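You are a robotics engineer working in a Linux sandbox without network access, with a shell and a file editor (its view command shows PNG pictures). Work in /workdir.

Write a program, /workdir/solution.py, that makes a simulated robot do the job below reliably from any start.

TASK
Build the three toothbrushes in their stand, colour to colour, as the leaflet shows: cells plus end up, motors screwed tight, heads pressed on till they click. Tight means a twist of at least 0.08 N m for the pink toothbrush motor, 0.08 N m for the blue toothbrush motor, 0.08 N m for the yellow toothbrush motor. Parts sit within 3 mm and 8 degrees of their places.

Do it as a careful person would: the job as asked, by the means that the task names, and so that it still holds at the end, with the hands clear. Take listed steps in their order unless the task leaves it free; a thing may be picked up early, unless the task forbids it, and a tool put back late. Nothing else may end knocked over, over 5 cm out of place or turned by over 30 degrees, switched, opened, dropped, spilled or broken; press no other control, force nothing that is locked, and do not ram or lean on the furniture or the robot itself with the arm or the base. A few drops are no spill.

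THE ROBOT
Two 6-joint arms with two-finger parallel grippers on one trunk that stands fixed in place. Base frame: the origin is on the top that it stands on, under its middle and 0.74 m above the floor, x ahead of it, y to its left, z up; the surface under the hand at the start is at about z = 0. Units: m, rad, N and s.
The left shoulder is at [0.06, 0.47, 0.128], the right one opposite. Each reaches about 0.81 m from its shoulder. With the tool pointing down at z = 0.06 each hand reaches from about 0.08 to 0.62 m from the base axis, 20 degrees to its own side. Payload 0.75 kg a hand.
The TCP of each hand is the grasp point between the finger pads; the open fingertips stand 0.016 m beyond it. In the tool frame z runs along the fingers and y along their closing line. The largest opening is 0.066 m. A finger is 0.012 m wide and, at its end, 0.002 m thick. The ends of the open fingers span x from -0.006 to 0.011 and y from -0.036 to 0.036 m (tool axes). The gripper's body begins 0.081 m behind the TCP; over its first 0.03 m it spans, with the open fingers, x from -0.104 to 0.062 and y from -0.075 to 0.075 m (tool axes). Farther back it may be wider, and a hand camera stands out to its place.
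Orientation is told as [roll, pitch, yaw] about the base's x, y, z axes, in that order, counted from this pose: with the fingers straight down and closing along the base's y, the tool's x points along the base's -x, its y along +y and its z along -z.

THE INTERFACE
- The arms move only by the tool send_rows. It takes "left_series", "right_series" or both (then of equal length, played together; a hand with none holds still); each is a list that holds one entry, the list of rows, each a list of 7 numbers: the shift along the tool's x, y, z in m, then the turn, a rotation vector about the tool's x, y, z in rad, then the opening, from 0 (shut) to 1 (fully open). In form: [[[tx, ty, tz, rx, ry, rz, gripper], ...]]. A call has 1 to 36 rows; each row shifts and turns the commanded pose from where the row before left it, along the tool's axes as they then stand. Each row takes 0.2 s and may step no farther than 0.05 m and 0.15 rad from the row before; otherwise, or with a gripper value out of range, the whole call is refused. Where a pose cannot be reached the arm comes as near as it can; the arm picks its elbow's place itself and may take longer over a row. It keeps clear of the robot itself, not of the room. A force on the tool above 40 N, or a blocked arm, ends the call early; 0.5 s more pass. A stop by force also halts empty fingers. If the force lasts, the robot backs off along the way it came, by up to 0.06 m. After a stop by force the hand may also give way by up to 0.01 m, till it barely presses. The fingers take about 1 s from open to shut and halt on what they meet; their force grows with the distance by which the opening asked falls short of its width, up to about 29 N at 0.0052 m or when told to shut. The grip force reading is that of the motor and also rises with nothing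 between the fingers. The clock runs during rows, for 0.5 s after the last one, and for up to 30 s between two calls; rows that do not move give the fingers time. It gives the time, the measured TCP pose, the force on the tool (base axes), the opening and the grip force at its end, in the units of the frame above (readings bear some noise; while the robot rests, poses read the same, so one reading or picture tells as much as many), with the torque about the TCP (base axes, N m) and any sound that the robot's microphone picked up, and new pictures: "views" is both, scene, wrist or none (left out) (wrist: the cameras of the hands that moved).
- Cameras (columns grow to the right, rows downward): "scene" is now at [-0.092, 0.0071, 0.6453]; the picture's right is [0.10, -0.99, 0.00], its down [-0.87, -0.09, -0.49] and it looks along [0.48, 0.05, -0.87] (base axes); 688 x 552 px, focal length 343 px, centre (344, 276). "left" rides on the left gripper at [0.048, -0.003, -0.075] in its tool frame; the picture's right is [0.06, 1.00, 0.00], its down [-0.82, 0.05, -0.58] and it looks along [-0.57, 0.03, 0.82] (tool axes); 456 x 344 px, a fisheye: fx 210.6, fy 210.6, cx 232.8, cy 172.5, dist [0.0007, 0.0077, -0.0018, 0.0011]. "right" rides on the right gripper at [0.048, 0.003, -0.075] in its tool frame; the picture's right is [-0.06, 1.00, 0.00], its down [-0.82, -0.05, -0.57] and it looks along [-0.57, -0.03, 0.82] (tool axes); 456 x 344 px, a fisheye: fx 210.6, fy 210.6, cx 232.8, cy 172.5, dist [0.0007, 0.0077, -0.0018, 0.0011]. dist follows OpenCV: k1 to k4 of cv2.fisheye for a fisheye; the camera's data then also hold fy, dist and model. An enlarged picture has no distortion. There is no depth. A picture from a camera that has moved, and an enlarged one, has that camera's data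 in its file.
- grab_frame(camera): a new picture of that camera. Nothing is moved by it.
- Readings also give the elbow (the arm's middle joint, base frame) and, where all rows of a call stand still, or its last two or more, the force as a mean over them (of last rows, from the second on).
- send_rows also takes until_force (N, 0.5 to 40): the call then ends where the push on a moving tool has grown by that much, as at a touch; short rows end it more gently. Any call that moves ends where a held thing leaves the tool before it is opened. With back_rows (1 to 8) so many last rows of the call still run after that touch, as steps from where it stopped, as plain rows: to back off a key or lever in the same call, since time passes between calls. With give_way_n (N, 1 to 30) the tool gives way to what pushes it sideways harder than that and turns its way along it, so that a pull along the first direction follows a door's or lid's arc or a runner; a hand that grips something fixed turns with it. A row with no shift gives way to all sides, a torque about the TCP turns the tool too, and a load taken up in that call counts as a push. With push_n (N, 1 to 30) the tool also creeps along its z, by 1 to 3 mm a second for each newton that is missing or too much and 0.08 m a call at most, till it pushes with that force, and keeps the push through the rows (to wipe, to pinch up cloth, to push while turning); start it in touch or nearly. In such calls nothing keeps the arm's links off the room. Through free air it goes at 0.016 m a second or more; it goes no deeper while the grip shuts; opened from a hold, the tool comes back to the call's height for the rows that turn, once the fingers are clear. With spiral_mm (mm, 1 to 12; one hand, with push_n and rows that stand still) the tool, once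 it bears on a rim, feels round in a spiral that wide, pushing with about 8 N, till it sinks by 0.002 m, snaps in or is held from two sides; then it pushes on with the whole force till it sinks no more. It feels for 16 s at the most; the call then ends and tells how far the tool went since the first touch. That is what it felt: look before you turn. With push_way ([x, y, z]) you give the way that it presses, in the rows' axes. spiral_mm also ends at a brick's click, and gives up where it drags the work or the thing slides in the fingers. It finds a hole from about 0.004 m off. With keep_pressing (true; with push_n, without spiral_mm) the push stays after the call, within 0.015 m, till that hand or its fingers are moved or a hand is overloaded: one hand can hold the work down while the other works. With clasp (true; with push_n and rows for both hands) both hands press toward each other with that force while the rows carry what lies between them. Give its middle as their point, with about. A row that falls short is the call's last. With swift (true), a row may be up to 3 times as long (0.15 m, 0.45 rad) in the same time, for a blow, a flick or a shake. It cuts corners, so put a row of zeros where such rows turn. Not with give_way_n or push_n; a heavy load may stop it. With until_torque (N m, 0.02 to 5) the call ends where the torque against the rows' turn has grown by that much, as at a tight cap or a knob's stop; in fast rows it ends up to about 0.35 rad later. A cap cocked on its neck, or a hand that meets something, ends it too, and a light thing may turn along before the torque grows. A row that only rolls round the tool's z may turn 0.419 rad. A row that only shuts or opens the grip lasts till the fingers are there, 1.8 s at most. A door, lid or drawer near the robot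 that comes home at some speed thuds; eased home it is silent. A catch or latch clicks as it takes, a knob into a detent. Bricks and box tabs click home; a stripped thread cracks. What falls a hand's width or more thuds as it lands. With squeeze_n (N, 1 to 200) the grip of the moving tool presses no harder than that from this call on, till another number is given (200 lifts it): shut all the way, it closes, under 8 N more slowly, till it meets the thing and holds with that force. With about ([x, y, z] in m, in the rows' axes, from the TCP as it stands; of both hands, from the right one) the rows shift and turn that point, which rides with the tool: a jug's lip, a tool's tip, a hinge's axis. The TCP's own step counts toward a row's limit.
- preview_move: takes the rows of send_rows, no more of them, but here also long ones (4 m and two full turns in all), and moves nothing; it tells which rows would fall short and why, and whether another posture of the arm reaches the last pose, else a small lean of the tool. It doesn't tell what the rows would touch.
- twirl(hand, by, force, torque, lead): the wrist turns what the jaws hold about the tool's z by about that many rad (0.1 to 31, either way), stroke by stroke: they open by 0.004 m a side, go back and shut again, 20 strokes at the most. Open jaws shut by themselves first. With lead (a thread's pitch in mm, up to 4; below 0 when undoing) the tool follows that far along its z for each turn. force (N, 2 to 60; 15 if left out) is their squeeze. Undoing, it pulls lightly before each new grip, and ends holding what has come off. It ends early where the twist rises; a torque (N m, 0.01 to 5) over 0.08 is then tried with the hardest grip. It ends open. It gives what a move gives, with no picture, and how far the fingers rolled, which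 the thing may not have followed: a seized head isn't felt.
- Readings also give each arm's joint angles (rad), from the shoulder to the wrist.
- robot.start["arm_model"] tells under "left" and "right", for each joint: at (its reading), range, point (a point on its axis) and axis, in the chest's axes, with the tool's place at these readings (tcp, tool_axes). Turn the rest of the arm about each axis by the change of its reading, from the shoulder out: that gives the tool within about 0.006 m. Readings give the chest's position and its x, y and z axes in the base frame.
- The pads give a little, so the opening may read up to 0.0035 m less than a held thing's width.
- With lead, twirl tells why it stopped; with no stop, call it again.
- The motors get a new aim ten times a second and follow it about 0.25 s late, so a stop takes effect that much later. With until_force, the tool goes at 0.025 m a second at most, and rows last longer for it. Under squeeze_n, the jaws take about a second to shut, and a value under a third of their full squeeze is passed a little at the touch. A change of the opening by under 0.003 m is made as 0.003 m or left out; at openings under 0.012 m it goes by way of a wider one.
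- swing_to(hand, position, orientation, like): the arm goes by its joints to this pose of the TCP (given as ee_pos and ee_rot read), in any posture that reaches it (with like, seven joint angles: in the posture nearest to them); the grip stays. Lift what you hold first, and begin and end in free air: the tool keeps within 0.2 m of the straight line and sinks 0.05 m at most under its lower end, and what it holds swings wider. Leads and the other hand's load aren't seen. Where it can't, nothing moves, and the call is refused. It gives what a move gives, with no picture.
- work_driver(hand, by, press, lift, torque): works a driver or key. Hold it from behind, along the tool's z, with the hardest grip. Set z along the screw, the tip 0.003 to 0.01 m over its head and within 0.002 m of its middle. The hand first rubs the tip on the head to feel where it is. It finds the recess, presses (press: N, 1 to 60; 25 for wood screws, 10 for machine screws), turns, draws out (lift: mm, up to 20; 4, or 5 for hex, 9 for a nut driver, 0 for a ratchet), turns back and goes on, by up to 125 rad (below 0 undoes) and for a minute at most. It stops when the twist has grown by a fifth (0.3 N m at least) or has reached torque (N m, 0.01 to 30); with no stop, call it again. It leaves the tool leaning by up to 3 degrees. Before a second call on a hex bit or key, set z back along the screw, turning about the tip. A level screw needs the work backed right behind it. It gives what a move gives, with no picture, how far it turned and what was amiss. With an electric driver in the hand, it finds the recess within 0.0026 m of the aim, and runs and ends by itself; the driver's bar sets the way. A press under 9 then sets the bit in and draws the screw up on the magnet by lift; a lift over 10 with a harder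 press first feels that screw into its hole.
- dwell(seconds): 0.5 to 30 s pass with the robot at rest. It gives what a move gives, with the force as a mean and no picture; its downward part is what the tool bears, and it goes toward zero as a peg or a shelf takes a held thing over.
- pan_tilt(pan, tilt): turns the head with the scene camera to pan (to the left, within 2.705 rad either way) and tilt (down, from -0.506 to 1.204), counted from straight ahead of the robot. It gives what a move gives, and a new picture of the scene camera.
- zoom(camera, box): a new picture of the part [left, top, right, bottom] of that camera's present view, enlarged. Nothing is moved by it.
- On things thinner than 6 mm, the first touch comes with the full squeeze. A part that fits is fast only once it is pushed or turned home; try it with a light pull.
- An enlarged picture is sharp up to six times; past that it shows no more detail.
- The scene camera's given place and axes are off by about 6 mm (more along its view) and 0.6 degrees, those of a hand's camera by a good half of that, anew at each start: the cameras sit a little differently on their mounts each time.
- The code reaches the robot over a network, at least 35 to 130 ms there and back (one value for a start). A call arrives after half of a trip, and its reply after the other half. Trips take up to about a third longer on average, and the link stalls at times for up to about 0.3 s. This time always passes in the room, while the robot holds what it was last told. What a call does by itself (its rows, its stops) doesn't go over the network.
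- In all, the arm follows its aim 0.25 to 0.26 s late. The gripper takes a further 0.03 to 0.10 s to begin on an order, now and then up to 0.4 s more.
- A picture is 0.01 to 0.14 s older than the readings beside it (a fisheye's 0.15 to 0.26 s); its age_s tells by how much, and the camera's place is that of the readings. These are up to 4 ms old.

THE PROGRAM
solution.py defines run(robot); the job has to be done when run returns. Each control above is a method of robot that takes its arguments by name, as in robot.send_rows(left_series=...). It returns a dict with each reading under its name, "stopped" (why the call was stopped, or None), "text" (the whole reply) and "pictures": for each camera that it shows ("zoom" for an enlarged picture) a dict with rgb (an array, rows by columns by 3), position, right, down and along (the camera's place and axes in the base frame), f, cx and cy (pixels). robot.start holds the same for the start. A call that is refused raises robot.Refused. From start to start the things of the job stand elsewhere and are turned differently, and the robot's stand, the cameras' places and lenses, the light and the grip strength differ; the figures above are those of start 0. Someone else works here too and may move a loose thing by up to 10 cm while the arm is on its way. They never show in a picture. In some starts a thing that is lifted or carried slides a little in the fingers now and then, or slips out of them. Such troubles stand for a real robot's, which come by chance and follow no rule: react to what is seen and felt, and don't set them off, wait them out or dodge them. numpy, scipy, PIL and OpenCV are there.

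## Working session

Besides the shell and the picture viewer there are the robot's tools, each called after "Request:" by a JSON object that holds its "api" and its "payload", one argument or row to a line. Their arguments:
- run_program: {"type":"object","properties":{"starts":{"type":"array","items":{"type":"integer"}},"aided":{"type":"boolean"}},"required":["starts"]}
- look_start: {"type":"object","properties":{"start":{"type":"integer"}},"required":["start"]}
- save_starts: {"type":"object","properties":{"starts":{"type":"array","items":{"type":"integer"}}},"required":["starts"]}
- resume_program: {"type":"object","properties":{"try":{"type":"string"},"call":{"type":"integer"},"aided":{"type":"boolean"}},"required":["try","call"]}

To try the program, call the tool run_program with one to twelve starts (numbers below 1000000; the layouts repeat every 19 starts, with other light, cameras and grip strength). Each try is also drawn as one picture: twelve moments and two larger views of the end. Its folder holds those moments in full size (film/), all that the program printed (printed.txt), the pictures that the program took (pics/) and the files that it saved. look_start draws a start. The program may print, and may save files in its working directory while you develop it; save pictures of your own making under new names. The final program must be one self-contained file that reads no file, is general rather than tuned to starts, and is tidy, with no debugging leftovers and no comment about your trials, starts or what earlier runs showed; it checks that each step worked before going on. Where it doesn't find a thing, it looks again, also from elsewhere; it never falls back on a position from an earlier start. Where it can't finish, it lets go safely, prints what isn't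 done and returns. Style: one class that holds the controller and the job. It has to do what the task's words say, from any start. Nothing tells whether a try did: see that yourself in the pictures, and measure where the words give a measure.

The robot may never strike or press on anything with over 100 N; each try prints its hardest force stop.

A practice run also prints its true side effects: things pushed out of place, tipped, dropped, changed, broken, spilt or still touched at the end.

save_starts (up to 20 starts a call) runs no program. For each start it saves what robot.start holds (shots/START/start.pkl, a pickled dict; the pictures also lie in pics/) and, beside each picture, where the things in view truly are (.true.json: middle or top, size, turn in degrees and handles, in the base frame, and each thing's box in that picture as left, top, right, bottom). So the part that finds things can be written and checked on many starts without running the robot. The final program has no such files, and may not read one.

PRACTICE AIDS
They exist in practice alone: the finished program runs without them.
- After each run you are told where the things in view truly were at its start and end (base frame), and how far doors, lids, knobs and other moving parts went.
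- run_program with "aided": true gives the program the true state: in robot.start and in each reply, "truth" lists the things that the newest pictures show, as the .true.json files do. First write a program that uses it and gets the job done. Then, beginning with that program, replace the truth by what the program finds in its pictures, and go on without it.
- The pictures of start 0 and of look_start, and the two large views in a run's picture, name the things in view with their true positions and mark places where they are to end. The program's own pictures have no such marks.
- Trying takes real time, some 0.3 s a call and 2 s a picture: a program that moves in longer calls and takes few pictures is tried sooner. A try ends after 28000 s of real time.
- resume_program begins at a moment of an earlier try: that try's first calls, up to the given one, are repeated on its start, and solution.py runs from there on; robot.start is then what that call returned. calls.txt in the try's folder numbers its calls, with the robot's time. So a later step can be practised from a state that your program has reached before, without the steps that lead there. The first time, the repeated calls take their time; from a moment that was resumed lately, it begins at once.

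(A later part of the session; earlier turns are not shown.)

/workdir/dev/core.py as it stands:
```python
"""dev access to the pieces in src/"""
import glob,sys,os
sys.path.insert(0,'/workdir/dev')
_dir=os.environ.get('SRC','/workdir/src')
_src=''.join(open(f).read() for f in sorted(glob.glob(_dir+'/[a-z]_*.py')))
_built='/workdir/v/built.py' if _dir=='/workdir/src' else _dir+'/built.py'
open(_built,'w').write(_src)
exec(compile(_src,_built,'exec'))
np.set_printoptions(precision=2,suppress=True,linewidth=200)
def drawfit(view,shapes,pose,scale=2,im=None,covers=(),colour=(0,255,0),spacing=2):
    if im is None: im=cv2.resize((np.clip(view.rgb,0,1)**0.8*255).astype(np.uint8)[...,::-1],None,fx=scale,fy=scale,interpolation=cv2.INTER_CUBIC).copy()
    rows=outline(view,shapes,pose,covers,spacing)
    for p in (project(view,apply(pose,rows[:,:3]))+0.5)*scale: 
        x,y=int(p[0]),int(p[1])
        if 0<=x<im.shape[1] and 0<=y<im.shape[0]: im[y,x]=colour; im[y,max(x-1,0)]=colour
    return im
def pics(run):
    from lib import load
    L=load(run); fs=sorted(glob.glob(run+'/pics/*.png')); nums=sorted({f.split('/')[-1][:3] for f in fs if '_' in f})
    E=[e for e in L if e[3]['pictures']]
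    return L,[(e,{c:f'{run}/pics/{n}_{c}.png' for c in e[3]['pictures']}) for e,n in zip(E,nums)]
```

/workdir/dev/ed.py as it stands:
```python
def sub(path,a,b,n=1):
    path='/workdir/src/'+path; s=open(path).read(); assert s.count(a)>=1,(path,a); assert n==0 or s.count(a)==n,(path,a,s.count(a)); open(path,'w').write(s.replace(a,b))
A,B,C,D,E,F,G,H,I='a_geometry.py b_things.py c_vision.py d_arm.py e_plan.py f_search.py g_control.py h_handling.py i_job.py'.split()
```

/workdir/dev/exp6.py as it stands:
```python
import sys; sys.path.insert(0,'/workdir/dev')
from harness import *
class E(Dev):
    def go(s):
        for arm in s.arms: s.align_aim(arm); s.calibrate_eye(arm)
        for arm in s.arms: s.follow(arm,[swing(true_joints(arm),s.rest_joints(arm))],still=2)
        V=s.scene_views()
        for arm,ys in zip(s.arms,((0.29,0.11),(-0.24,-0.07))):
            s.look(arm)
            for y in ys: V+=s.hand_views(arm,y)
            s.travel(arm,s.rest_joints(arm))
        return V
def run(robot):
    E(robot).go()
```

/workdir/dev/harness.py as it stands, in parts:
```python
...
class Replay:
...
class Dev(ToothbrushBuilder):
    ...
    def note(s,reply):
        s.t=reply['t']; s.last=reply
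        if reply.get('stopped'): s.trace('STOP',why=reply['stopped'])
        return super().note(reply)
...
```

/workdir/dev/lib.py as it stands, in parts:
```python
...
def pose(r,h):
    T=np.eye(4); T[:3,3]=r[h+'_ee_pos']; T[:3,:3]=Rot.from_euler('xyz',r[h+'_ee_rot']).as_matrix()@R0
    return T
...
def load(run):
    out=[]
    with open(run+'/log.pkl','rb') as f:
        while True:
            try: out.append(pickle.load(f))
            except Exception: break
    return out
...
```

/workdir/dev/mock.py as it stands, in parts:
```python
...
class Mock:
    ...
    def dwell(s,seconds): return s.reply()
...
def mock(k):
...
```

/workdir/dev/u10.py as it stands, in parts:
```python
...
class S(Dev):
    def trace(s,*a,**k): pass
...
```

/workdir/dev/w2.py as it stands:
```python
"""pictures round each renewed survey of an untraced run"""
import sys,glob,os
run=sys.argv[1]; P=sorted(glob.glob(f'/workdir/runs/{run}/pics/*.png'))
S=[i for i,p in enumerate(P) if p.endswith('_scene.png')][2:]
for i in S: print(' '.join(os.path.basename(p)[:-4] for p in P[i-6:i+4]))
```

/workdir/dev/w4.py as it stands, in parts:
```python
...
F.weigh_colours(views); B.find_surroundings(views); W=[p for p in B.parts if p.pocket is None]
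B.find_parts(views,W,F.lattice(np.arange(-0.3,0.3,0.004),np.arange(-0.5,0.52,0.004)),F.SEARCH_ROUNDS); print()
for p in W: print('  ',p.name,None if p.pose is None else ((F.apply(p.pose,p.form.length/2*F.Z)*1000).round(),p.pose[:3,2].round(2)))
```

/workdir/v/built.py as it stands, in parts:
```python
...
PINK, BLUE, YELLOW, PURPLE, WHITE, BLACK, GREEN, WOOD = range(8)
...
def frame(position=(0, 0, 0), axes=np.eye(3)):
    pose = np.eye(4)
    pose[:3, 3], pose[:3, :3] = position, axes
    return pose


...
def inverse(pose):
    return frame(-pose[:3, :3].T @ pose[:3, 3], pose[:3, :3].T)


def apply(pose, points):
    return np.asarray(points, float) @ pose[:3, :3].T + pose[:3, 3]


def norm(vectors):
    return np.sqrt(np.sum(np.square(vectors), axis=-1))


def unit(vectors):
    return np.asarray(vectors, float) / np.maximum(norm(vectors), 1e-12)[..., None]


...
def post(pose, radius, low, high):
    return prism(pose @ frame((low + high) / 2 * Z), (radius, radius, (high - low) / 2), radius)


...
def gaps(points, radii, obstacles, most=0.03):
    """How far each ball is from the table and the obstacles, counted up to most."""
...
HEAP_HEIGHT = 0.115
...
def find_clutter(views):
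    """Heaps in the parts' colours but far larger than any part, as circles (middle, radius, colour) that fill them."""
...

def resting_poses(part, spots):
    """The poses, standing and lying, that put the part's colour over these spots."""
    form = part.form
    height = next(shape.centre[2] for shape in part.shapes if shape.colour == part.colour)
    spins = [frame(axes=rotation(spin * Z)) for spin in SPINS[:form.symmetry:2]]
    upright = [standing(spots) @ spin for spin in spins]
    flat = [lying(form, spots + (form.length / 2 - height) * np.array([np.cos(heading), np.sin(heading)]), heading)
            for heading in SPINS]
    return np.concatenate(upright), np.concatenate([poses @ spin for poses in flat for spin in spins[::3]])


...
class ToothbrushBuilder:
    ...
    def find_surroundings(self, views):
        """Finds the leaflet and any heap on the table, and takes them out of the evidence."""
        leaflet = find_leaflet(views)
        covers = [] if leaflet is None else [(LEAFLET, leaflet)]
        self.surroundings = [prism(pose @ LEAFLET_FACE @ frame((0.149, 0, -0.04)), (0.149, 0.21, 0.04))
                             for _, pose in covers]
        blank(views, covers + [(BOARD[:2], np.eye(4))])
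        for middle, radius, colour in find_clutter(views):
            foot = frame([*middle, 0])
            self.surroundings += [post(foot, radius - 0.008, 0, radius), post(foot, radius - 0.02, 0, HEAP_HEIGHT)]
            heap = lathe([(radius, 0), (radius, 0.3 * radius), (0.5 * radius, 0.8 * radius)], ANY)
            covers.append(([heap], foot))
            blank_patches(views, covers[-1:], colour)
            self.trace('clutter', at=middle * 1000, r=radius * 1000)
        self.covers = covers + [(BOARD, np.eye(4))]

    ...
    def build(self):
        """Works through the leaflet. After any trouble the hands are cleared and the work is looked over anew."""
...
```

```bash
cd /workdir; export OMP_NUM_THREADS=1; cat > dev/w7.py <<'EOF'
"""replays traced runs with their own code; each close-up fit with blue in it is repeated with the new colour test"""
import sys,io; sys.path.insert(0,'/workdir/dev'); sys.path.insert(0,'/workdir/v')
import core,final
from harness import *
old_fit,old_cs=core.fit,core.colour_shares; D=[]
def fit2(views,shapes,*a,**k):
    r=old_fit(views,shapes,*a,**k); who=sys._getframe(1).f_code.co_name
    if any(s.colour==BLUE for s in shapes) and who in('fit_near','measure_load','look') and r.share>.3:
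        core.colour_shares=final.colour_shares; n=old_fit(views,shapes,*a,**k); core.colour_shares=old_cs
        m=apply(inverse(r.pose),r.middle); d=apply(n.pose,m)-r.middle; ray=unit(r.middle-views[0].pose[:3,3])
        D.append((who,r.share,n.share,norm(d-ray*(d@ray))*1000))
    return r
core.fit=fit2
os.chdir('/workdir/v')
for run in sys.argv[1:]:
    D.clear(); b=Dev(Replay('/workdir/runs/'+run),io.StringIO()); b.trace=lambda *a,**k:None; b.checkpoint=lambda *a:b.note(b.robot.dwell(seconds=.5))
    try: b.build()
    except EOFError as e: print('end',e)
    for who in('fit_near','measure_load','look'):
        A=np.array([d[1:] for d in D if d[0]==who]); 
        if len(A): print(run,who,len(A),'share change pct',np.percentile(A[:,1]-A[:,0],[0,5,50,95]).round(3).tolist(),'shift mm',np.percentile(A[:,2],[50,95,100]).round(2).tolist(),flush=True)
EOF
cd dev; (SRC=/workdir/v/src_030 timeout 560 python3 w7.py 030_start49 030_start28 > /tmp/a.txt 2>&1 &); sleep 2; SRC=/workdir/v/src_030 timeout 560 python3 w7.py 030_start43 030_start46 > /tmp/b.txt 2>&1; sleep 10; cat /tmp/a.txt /tmp/b.txt
```

```text
Trouble: the right arm was stopped: stopped in row 8 (right hand): the held thing left the tool; the commanded pose is now the measured one
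Trouble: the right arm was stopped: stopped in row 5 (right hand): the held thing left the tool; the commanded pose is now the measured one
All three toothbrushes are built.
030_start49 fit_near 96 share change pct [-0.04, -0.013, -0.0, 0.001] shift mm [0.0, 0.02, 0.02]
030_start49 measure_load 7 share change pct [-0.008, -0.007, -0.003, 0.009] shift mm [0.0, 0.14, 0.19]
030_start49 look 184 share change pct [-0.013, 0.0, 0.0, 0.0] shift mm [0.0, 0.0, 0.05]
Trouble: the pink ring is not where it was
All three toothbrushes are built.
030_start43 fit_near 70 share change pct [-0.048, -0.018, -0.0, 0.004] shift mm [0.0, 0.03, 0.39]
030_start43 measure_load 9 share change pct [-0.065, -0.045, -0.01, -0.002] shift mm [0.0, 0.03, 0.04]
030_start43 look 160 share change pct [-0.02, -0.001, 0.0, 0.0] shift mm [0.0, 0.0, 0.05]
All three toothbrushes are built.
030_start46 fit_near 78 share change pct [-0.022, -0.012, -0.001, 0.004] shift mm [0.0, 0.03, 0.11]
030_start46 measure_load 6 share change pct [-0.026, -0.022, -0.004, 0.004] shift mm [0.0, 0.12, 0.16]
030_start46 look 142 share change pct [-0.011, 0.0, 0.0, 0.0] shift mm [0.0, 0.0, 0.01]
```

```bash
cd /workdir; export OMP_NUM_THREADS=1; cat /tmp/a.txt | tail -n 3; (python3 dev/mock.py full 14 2 4 6 8 10 12 0 18 > /tmp/m_a.txt 2>&1 & python3 dev/mock.py full 16 17 1 3 5 7 9 11 13 15 > /tmp/m_b.txt 2>&1; wait); grep -v "All three" /tmp/m_a.txt /tmp/m_b.txt -h
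```

```text
030_start49 fit_near 96 share change pct [-0.04, -0.013, -0.0, 0.001] shift mm [0.0, 0.02, 0.02]
030_start49 measure_load 7 share change pct [-0.008, -0.007, -0.003, 0.009] shift mm [0.0, 0.14, 0.19]
030_start49 look 184 share change pct [-0.013, 0.0, 0.0, 0.0] shift mm [0.0, 0.0, 0.05]
Still running in the background as job /tmp/bash_jobs.1000/dc175f44b266 (pid 13507).
```

```bash
grep -v "All three" /tmp/m_a.txt /tmp/m_b.txt -h; ps aux | grep -c "mock.py"
```

```text
14 t=935 calls=345 pics=124 cpu=125 done=15 moves=15 worst=[1.65 1.91 2.12 2.53]
2 t=952 calls=361 pics=130 cpu=195 done=15 moves=16 worst=[1.7  2.27 4.13 4.77]
4 t=965 calls=360 pics=130 cpu=143 done=15 moves=16 worst=[1.14 1.59 1.65 2.84]
6 t=1014 calls=379 pics=136 cpu=136 done=15 moves=17 worst=[1.76 4.84 5.44 6.07]
8 t=910 calls=342 pics=124 cpu=127 done=15 moves=15 worst=[1.72 1.76 2.82 5.37]
10 t=954 calls=358 pics=130 cpu=147 done=15 moves=16 worst=[2.19 2.27 2.53 2.94]
12 t=1033 calls=393 pics=142 cpu=185 done=15 moves=18 worst=[3.09 3.12 3.22 5.21]
16 t=930 calls=344 pics=124 cpu=186 done=15 moves=15 worst=[0.848 1.58  1.65  2.38 ]
17 t=984 calls=375 pics=136 cpu=178 done=15 moves=17 worst=[1.76 3.24 3.45 4.4 ]
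1 t=1061 calls=389 pics=136 cpu=282 done=15 moves=19 worst=[4.66 6.81 7.25 7.67]
3 t=950 calls=349 pics=124 cpu=150 done=15 moves=15 worst=[1.42 2.01 2.14 4.5 ]
5 t=955 calls=359 pics=130 cpu=148 done=15 moves=16 worst=[1.67 1.77 2.28 5.72]
7 t=986 calls=377 pics=136 cpu=158 done=15 moves=17 worst=[2.51 2.74 3.12 3.36]
3
```

```bash
cd /workdir; grep -v "All three" /tmp/m_a.txt /tmp/m_b.txt -h | tail -n 19 | sort -n | cut -c1-110; for k in 2 3 5 8 12 17 7 10; do echo "== $k new: $(grep ' MOVE ' v/mock_$k.txt | sed -E 's/.*(name|part)=([a-z]+ [a-z]+).*cost=([0-9.]+).*/\2:\3/' | awk -F: '$2>2.5' | tr '\n' ',')"; echo "   old: $(grep ' MOVE ' v/old_mock/mock_$k.txt | sed -E 's/.*(name|part)=([a-z]+ [a-z]+).*cost=([0-9.]+).*/\2:\3/' | awk -F: '$2>2.5' | tr '\n' ',')"; done; grep ' MOVE ' v/mock_3.txt | head -2
```

```text
0 t=994 calls=368 pics=130 cpu=140 done=15 moves=16 worst=[2.5  2.53 3.11 4.18]
1 t=1061 calls=389 pics=136 cpu=282 done=15 moves=19 worst=[4.66 6.81 7.25 7.67]
2 t=952 calls=361 pics=130 cpu=195 done=15 moves=16 worst=[1.7  2.27 4.13 4.77]
3 t=950 calls=349 pics=124 cpu=150 done=15 moves=15 worst=[1.42 2.01 2.14 4.5 ]
4 t=965 calls=360 pics=130 cpu=143 done=15 moves=16 worst=[1.14 1.59 1.65 2.84]
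5 t=955 calls=359 pics=130 cpu=148 done=15 moves=16 worst=[1.67 1.77 2.28 5.72]
6 t=1014 calls=379 pics=136 cpu=136 done=15 moves=17 worst=[1.76 4.84 5.44 6.07]
7 t=986 calls=377 pics=136 cpu=158 done=15 moves=17 worst=[2.51 2.74 3.12 3.36]
8 t=910 calls=342 pics=124 cpu=127 done=15 moves=15 worst=[1.72 1.76 2.82 5.37]
9 t=981 calls=375 pics=136 cpu=175 done=15 moves=17 worst=[2.47 4.25 4.28 4.72]
10 t=954 calls=358 pics=130 cpu=147 done=15 moves=16 worst=[2.19 2.27 2.53 2.94]
11 t=1000 calls=378 pics=136 cpu=153 done=15 moves=17 worst=[3.01 3.12 4.65 7.04]
12 t=1033 calls=393 pics=142 cpu=185 done=15 moves=18 worst=[3.09 3.12 3.22 5.21]
13 t=950 calls=347 pics=124 cpu=72 done=15 moves=15 worst=[2.02 2.57 2.57 3.09]
14 t=935 calls=345 pics=124 cpu=125 done=15 moves=15 worst=[1.65 1.91 2.12 2.53]
15 t=953 calls=361 pics=130 cpu=77 done=15 moves=16 worst=[1.07 1.27 1.99 3.19]
16 t=930 calls=344 pics=124 cpu=186 done=15 moves=15 worst=[0.848 1.58  1.65  2.38 ]
17 t=984 calls=375 pics=136 cpu=178 done=15 moves=17 worst=[1.76 3.24 3.45 4.4 ]
18 t=973 calls=372 pics=136 cpu=152 done=15 moves=17 worst=[1.36 1.68 3.15 3.73]
== 2 new: pink motor:4.13,yellow ring:4.77,
   old: pink motor:3.49,
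== 3 new: blue ring:4.5,
   old: blue ring:2.66,
== 5 new: blue motor:5.72,
   old: blue motor:5.72,
== 8 new: dry cell:2.82,pink motor:5.37,
   old: dry cell:2.82,pink motor:5.48,
== 12 new: blue motor:3.12,dry cell:5.21,dry cell:3.09,pink motor:3.22,
   old: blue motor:3.12,dry cell:4.63,pink motor:3.2,
== 17 new: blue motor:3.45,pink motor:4.4,yellow ring:3.24,
   old: blue motor:3.45,pink motor:4.17,yellow ring:4.22,
== 7 new: blue motor:3.12,yellow motor:2.74,pink motor:3.36,yellow ring:2.51,
   old: blue motor:3.12,
== 10 new: blue motor:2.53,pink motor:2.94,
   old: blue motor:2.55,pink motor:2.94,
   7.8 #5 MOVE part=yellow handle arm=left cost=0.0022 lean=0 w=26 pocket=2 goal=[  0. -62.  26.]
  29.4 #23 MOVE part=blue handle arm=left cost=0.00392 lean=0 w=26 pocket=1 goal=[ 0.  0. 26.]
```

```bash
cd /workdir; export OMP_NUM_THREADS=1; cat > dev/w8.py <<'EOF'
import sys,pickle; sys.path.insert(0,'/workdir/dev')
from harness import *
for k in (14,2,3,7,16,17,12):
    b=pickle.load(open(f'/workdir/v/state_{k}.pkl','rb')); S=b['surroundings'][1:]
    print(k,[((o.centre[:2]*1000).round().tolist(),round((o.corner+.008)*1000)) for o in S[::2]], 'camera ball gap', gaps(np.array([[.138,-.382,.108]]),.021,S).round(3), gaps(np.array([[.138,-.382,.108]]),.021,S[::2]).round(3))
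EOF
python3 dev/w8.py; python3 dev/w2.py 031_start52 >/dev/null; sed -i 's/^B.find_parts(views/print([((o.centre[:2]*1000).round().tolist(),round(o.corner*1000),round(o.half[2]*2000)) for o in B.surroundings[1:]],F.gaps(np.array([[.138,-.382,.108]]),.021,B.surroundings))\nB.find_parts(views/' dev/w4.py; python3 dev/w4.py final 031_start52 12 38 handle,cell,motor,ring,head | head -2
```

```text
14 [([115.0, -460.0], 40), ([65.0, -370.0], 39), ([155.0, -470.0], 38)] camera ball gap [0.03] [0.03]
2 [([155.0, -460.0], 60), ([80.0, -360.0], 46)] camera ball gap [0.015] [0.03]
3 [([130.0, -460.0], 50), ([75.0, -360.0], 40)] camera ball gap [0.026] [0.03]
7 [([145.0, -460.0], 57), ([70.0, -375.0], 43), ([115.0, -360.0], 40), ([70.0, -420.0], 37)] camera ball gap [-0.009] [0.03]
16 [([125.0, -460.0], 50), ([75.0, -365.0], 46), ([65.0, -410.0], 42), ([155.0, -420.0], 35)] camera ball gap [0.006] [0.03]
17 [([135.0, -460.0], 55), ([70.0, -365.0], 41)] camera ball gap [0.022] [0.03]
12 [([85.0, -380.0], 58), ([125.0, -465.0], 46), ([85.0, -440.0], 36), ([170.0, -485.0], 33)] camera ball gap [-0.006] [0.029]
scene 0.67; left 0.58; left 0.57; right 0.53; right 0.61; [([155.0, -455.0], 54, 62), ([155.0, -455.0], 42, 115), ([70.0, -365.0], 34, 42), ([70.0, -365.0], 22, 115)] [0.01198432]
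```

```bash
cd /workdir; export OMP_NUM_THREADS=1; cat > dev/e_33.py <<'EOF'
from ed import *
sub(G, """        for middle, radius, colour in find_clutter(views):
            foot = frame([*middle, 0])
            self.surroundings += [post(foot, radius - 0.008, 0, radius), post(foot, radius - 0.02, 0, HEAP_HEIGHT)]
""", """        heaps = find_clutter(views)
        self.surroundings += [heap_crown(heaps)] if heaps else []
        for middle, radius, colour in heaps:
            foot = frame([*middle, 0])
            self.surroundings.append(post(foot, radius - 0.008, 0, radius))
""")
sub(F, """def resting_poses(part, spots):
""", '''def heap_crown(heaps):
    """The obstacle for the high middle of the heap that the largest of these circles and its neighbours fill."""
    middles, radii, _ = map(np.array, zip(*heaps))
    areas = radii ** 2 * (norm(middles - middles[radii.argmax()]) < 0.2)
    return post(frame([*(areas @ middles / areas.sum()), 0]), 0.7 * np.sqrt(areas.sum()), 0, HEAP_HEIGHT)


def resting_poses(part, spots):
''')
EOF
(cd dev && python3 e_33.py); python3 dev/make.py; python3 dev/w4.py final 031_start52 12 38 handle,cell,motor,ring,head | head -1; python3 dev/w4.py final 031_start54 12 38 handle,cell,motor,ring,head | head -1
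python3 - <<'EOF'
import glob,re,sys,collections
sys.path.insert(0,'/workdir/v'); import final as F, numpy as np
out=[]
for f in sorted(glob.glob('/workdir/runs/0[23]*/trace.txt')):
    G=collections.defaultdict(list)
    for l in open(f):
        m=re.match(r'\s*([\d.]+) #\d+ clutter at=\[\s*(-?[\d.]+)\s+(-?[\d.]+)\s*\] r=([\d.]+)',l)
        if m: G[m[1]].append((np.array([float(m[2]),float(m[3])])/1000,float(m[4])/1000,2))
    for t,h in G.items():
        c=F.heap_crown(h); out.append([*c.centre[:2]*1000,c.corner*1000,c.centre[1]*1000+c.corner*1000])
out=np.array(out); print(len(out)); print(np.percentile(out,[0,5,50,95,100],axis=0).round())
EOF
```

```text
2071 lines; over 120: 0 over 130: 0 max 120
scene 0.67; left 0.58; left 0.57; right 0.53; right 0.61; [([128.0, -427.0], 52, 115), ([155.0, -455.0], 54, 62), ([70.0, -365.0], 34, 42)] [-0.02764445]
scene 0.7; left 0.61; left 0.6; right 0.62; right 0.59; [([126.0, -421.0], 51, 115), ([150.0, -450.0], 52, 60), ([75.0, -360.0], 33, 41)] [-0.028]
135
[[  70. -504.   30. -466.]
 [ 108. -433.   44. -378.]
 [ 120. -421.   53. -370.]
 [ 134. -408.   67. -348.]
 [ 170. -365.   71. -328.]]
```

```bash
cd /workdir; export OMP_NUM_THREADS=1; (cd dev; python3 q2.py 2 12 14 > /tmp/q_a.txt 2>&1 &  python3 q2.py 7 16 17 > /tmp/q_b.txt 2>&1; wait); (python3 dev/mock.py full 14 2 12 > /tmp/m_a.txt 2>&1 & python3 dev/mock.py full 16 17 7 > /tmp/m_b.txt 2>&1; wait); cat /tmp/m_a.txt /tmp/m_b.txt
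```

```text
All three toothbrushes are built.
14 t=928 calls=344 pics=124 cpu=69 done=15 moves=15 worst=[1.65 1.91 2.12 2.29]
All three toothbrushes are built.
2 t=948 calls=360 pics=130 cpu=93 done=15 moves=16 worst=[1.52 1.7  2.27 3.82]
All three toothbrushes are built.
12 t=1033 calls=393 pics=142 cpu=113 done=15 moves=18 worst=[3.09 3.12 3.17 5.21]
All three toothbrushes are built.
16 t=930 calls=344 pics=124 cpu=105 done=15 moves=15 worst=[0.848 1.58  1.65  2.38 ]
All three toothbrushes are built.
17 t=971 calls=373 pics=136 cpu=101 done=15 moves=17 worst=[1.76 3.11 3.45 3.77]
All three toothbrushes are built.
7 t=992 calls=380 pics=136 cpu=104 done=15 moves=17 worst=[2.3  2.74 3.12 3.36]
```

```bash
cd /workdir; ls runs | tail -n 3; python3 dev/make.py; cmp solution.py v/final_031.py && echo "solution.py is still the 031 version"; diff v/final_031.py v/final.py; ps aux | grep -c "[m]ock.py"
```

```text
031_start52
031_start54
031_start55
2071 lines; over 120: 0 over 130: 0 max 120
solution.py is still the 031 version
337c337
<     lit = ramp(value, 0.10, 0.18)
---
>     lit, chroma = ramp(value, 0.10, 0.18), saturation * value
343c343
<         band(188, 198, 224, 236) * ramp(saturation, 0.25, 0.42) * lit,
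---
>         band(188, 198, 224, 236) * ramp(saturation, 0.25, 0.42) * ramp(chroma, 0.10, 0.16),
347c347
<         ramp(value, 0.33, 0.22) * ramp(saturation * value, 0.11, 0.06),
---
>         ramp(value, 0.33, 0.22) * ramp(chroma, 0.11, 0.06),
724a725,728
> def motor_pegs():
>     return [post(frame((0.060, -y, 0)), 0.009, 0, 0.024) for y in HOLDER_Y]
> 
> 
732,734c736,737
<                       post(frame((0.060, -y, 0)), 0.009, 0, 0.024), post(frame((0, -y, 0)), 0.004, 0, 0.028),
<                       post(frame((-0.060, -y, 0)), 0.004, 0, 0.021)]
<     return obstacles
---
>                       post(frame((0, -y, 0)), 0.004, 0, 0.028), post(frame((-0.060, -y, 0)), 0.004, 0, 0.021)]
>     return obstacles + motor_pegs()
1085a1089
> HEAP_HEIGHT = 0.115
1227a1232,1238
> def heap_crown(heaps):
>     """The obstacle for the high middle of the heap that the largest of these circles and its neighbours fill."""
>     middles, radii, _ = map(np.array, zip(*heaps))
>     areas = radii ** 2 * (norm(middles - middles[radii.argmax()]) < 0.2)
>     return post(frame([*(areas @ middles / areas.sum()), 0]), 0.7 * np.sqrt(areas.sum()), 0, HEAP_HEIGHT)
> 
> 
1609,1610c1620,1624
<         for middle, radius, colour in find_clutter(views):
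<             self.surroundings.append(post(frame([*middle, 0]), radius - 0.008, 0, radius))
---
>         heaps = find_clutter(views)
>         self.surroundings += [heap_crown(heaps)] if heaps else []
>         for middle, radius, colour in heaps:
>             foot = frame([*middle, 0])
>             self.surroundings.append(post(foot, radius - 0.008, 0, radius))
1612c1626
<             covers.append(([heap], frame([*middle, 0])))
---
>             covers.append(([heap], foot))
1637c1651
<         """Whether the part's axis would run through another part, the stand or, unless it is upright, a holder."""
---
>         """Whether the part's axis would run through another part, the stand or a holder that cannot take it."""
1640c1654,1656
<         return gaps(axis, 0.0, others + self.fixtures[1:2 if abs(pose[2, 2]) > 0.9 else None]).min() < 0.0005
---
>         upright = abs(pose[2, 2]) > 0.9
>         fixed = self.fixtures[1:2] + motor_pegs() * (part.kind != 'motor') if upright else self.fixtures[1:]
>         return gaps(axis, 0.0, others + fixed).min() < 0.0005
0
```

```bash
cd /workdir; cp v/final.py solution.py; cp -r src v/src_032; cp v/final.py v/final_032.py; python3 -c "import solution; print(solution.run)"
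```

```text
<function run at 0x7fb4a7fd56c0>
```

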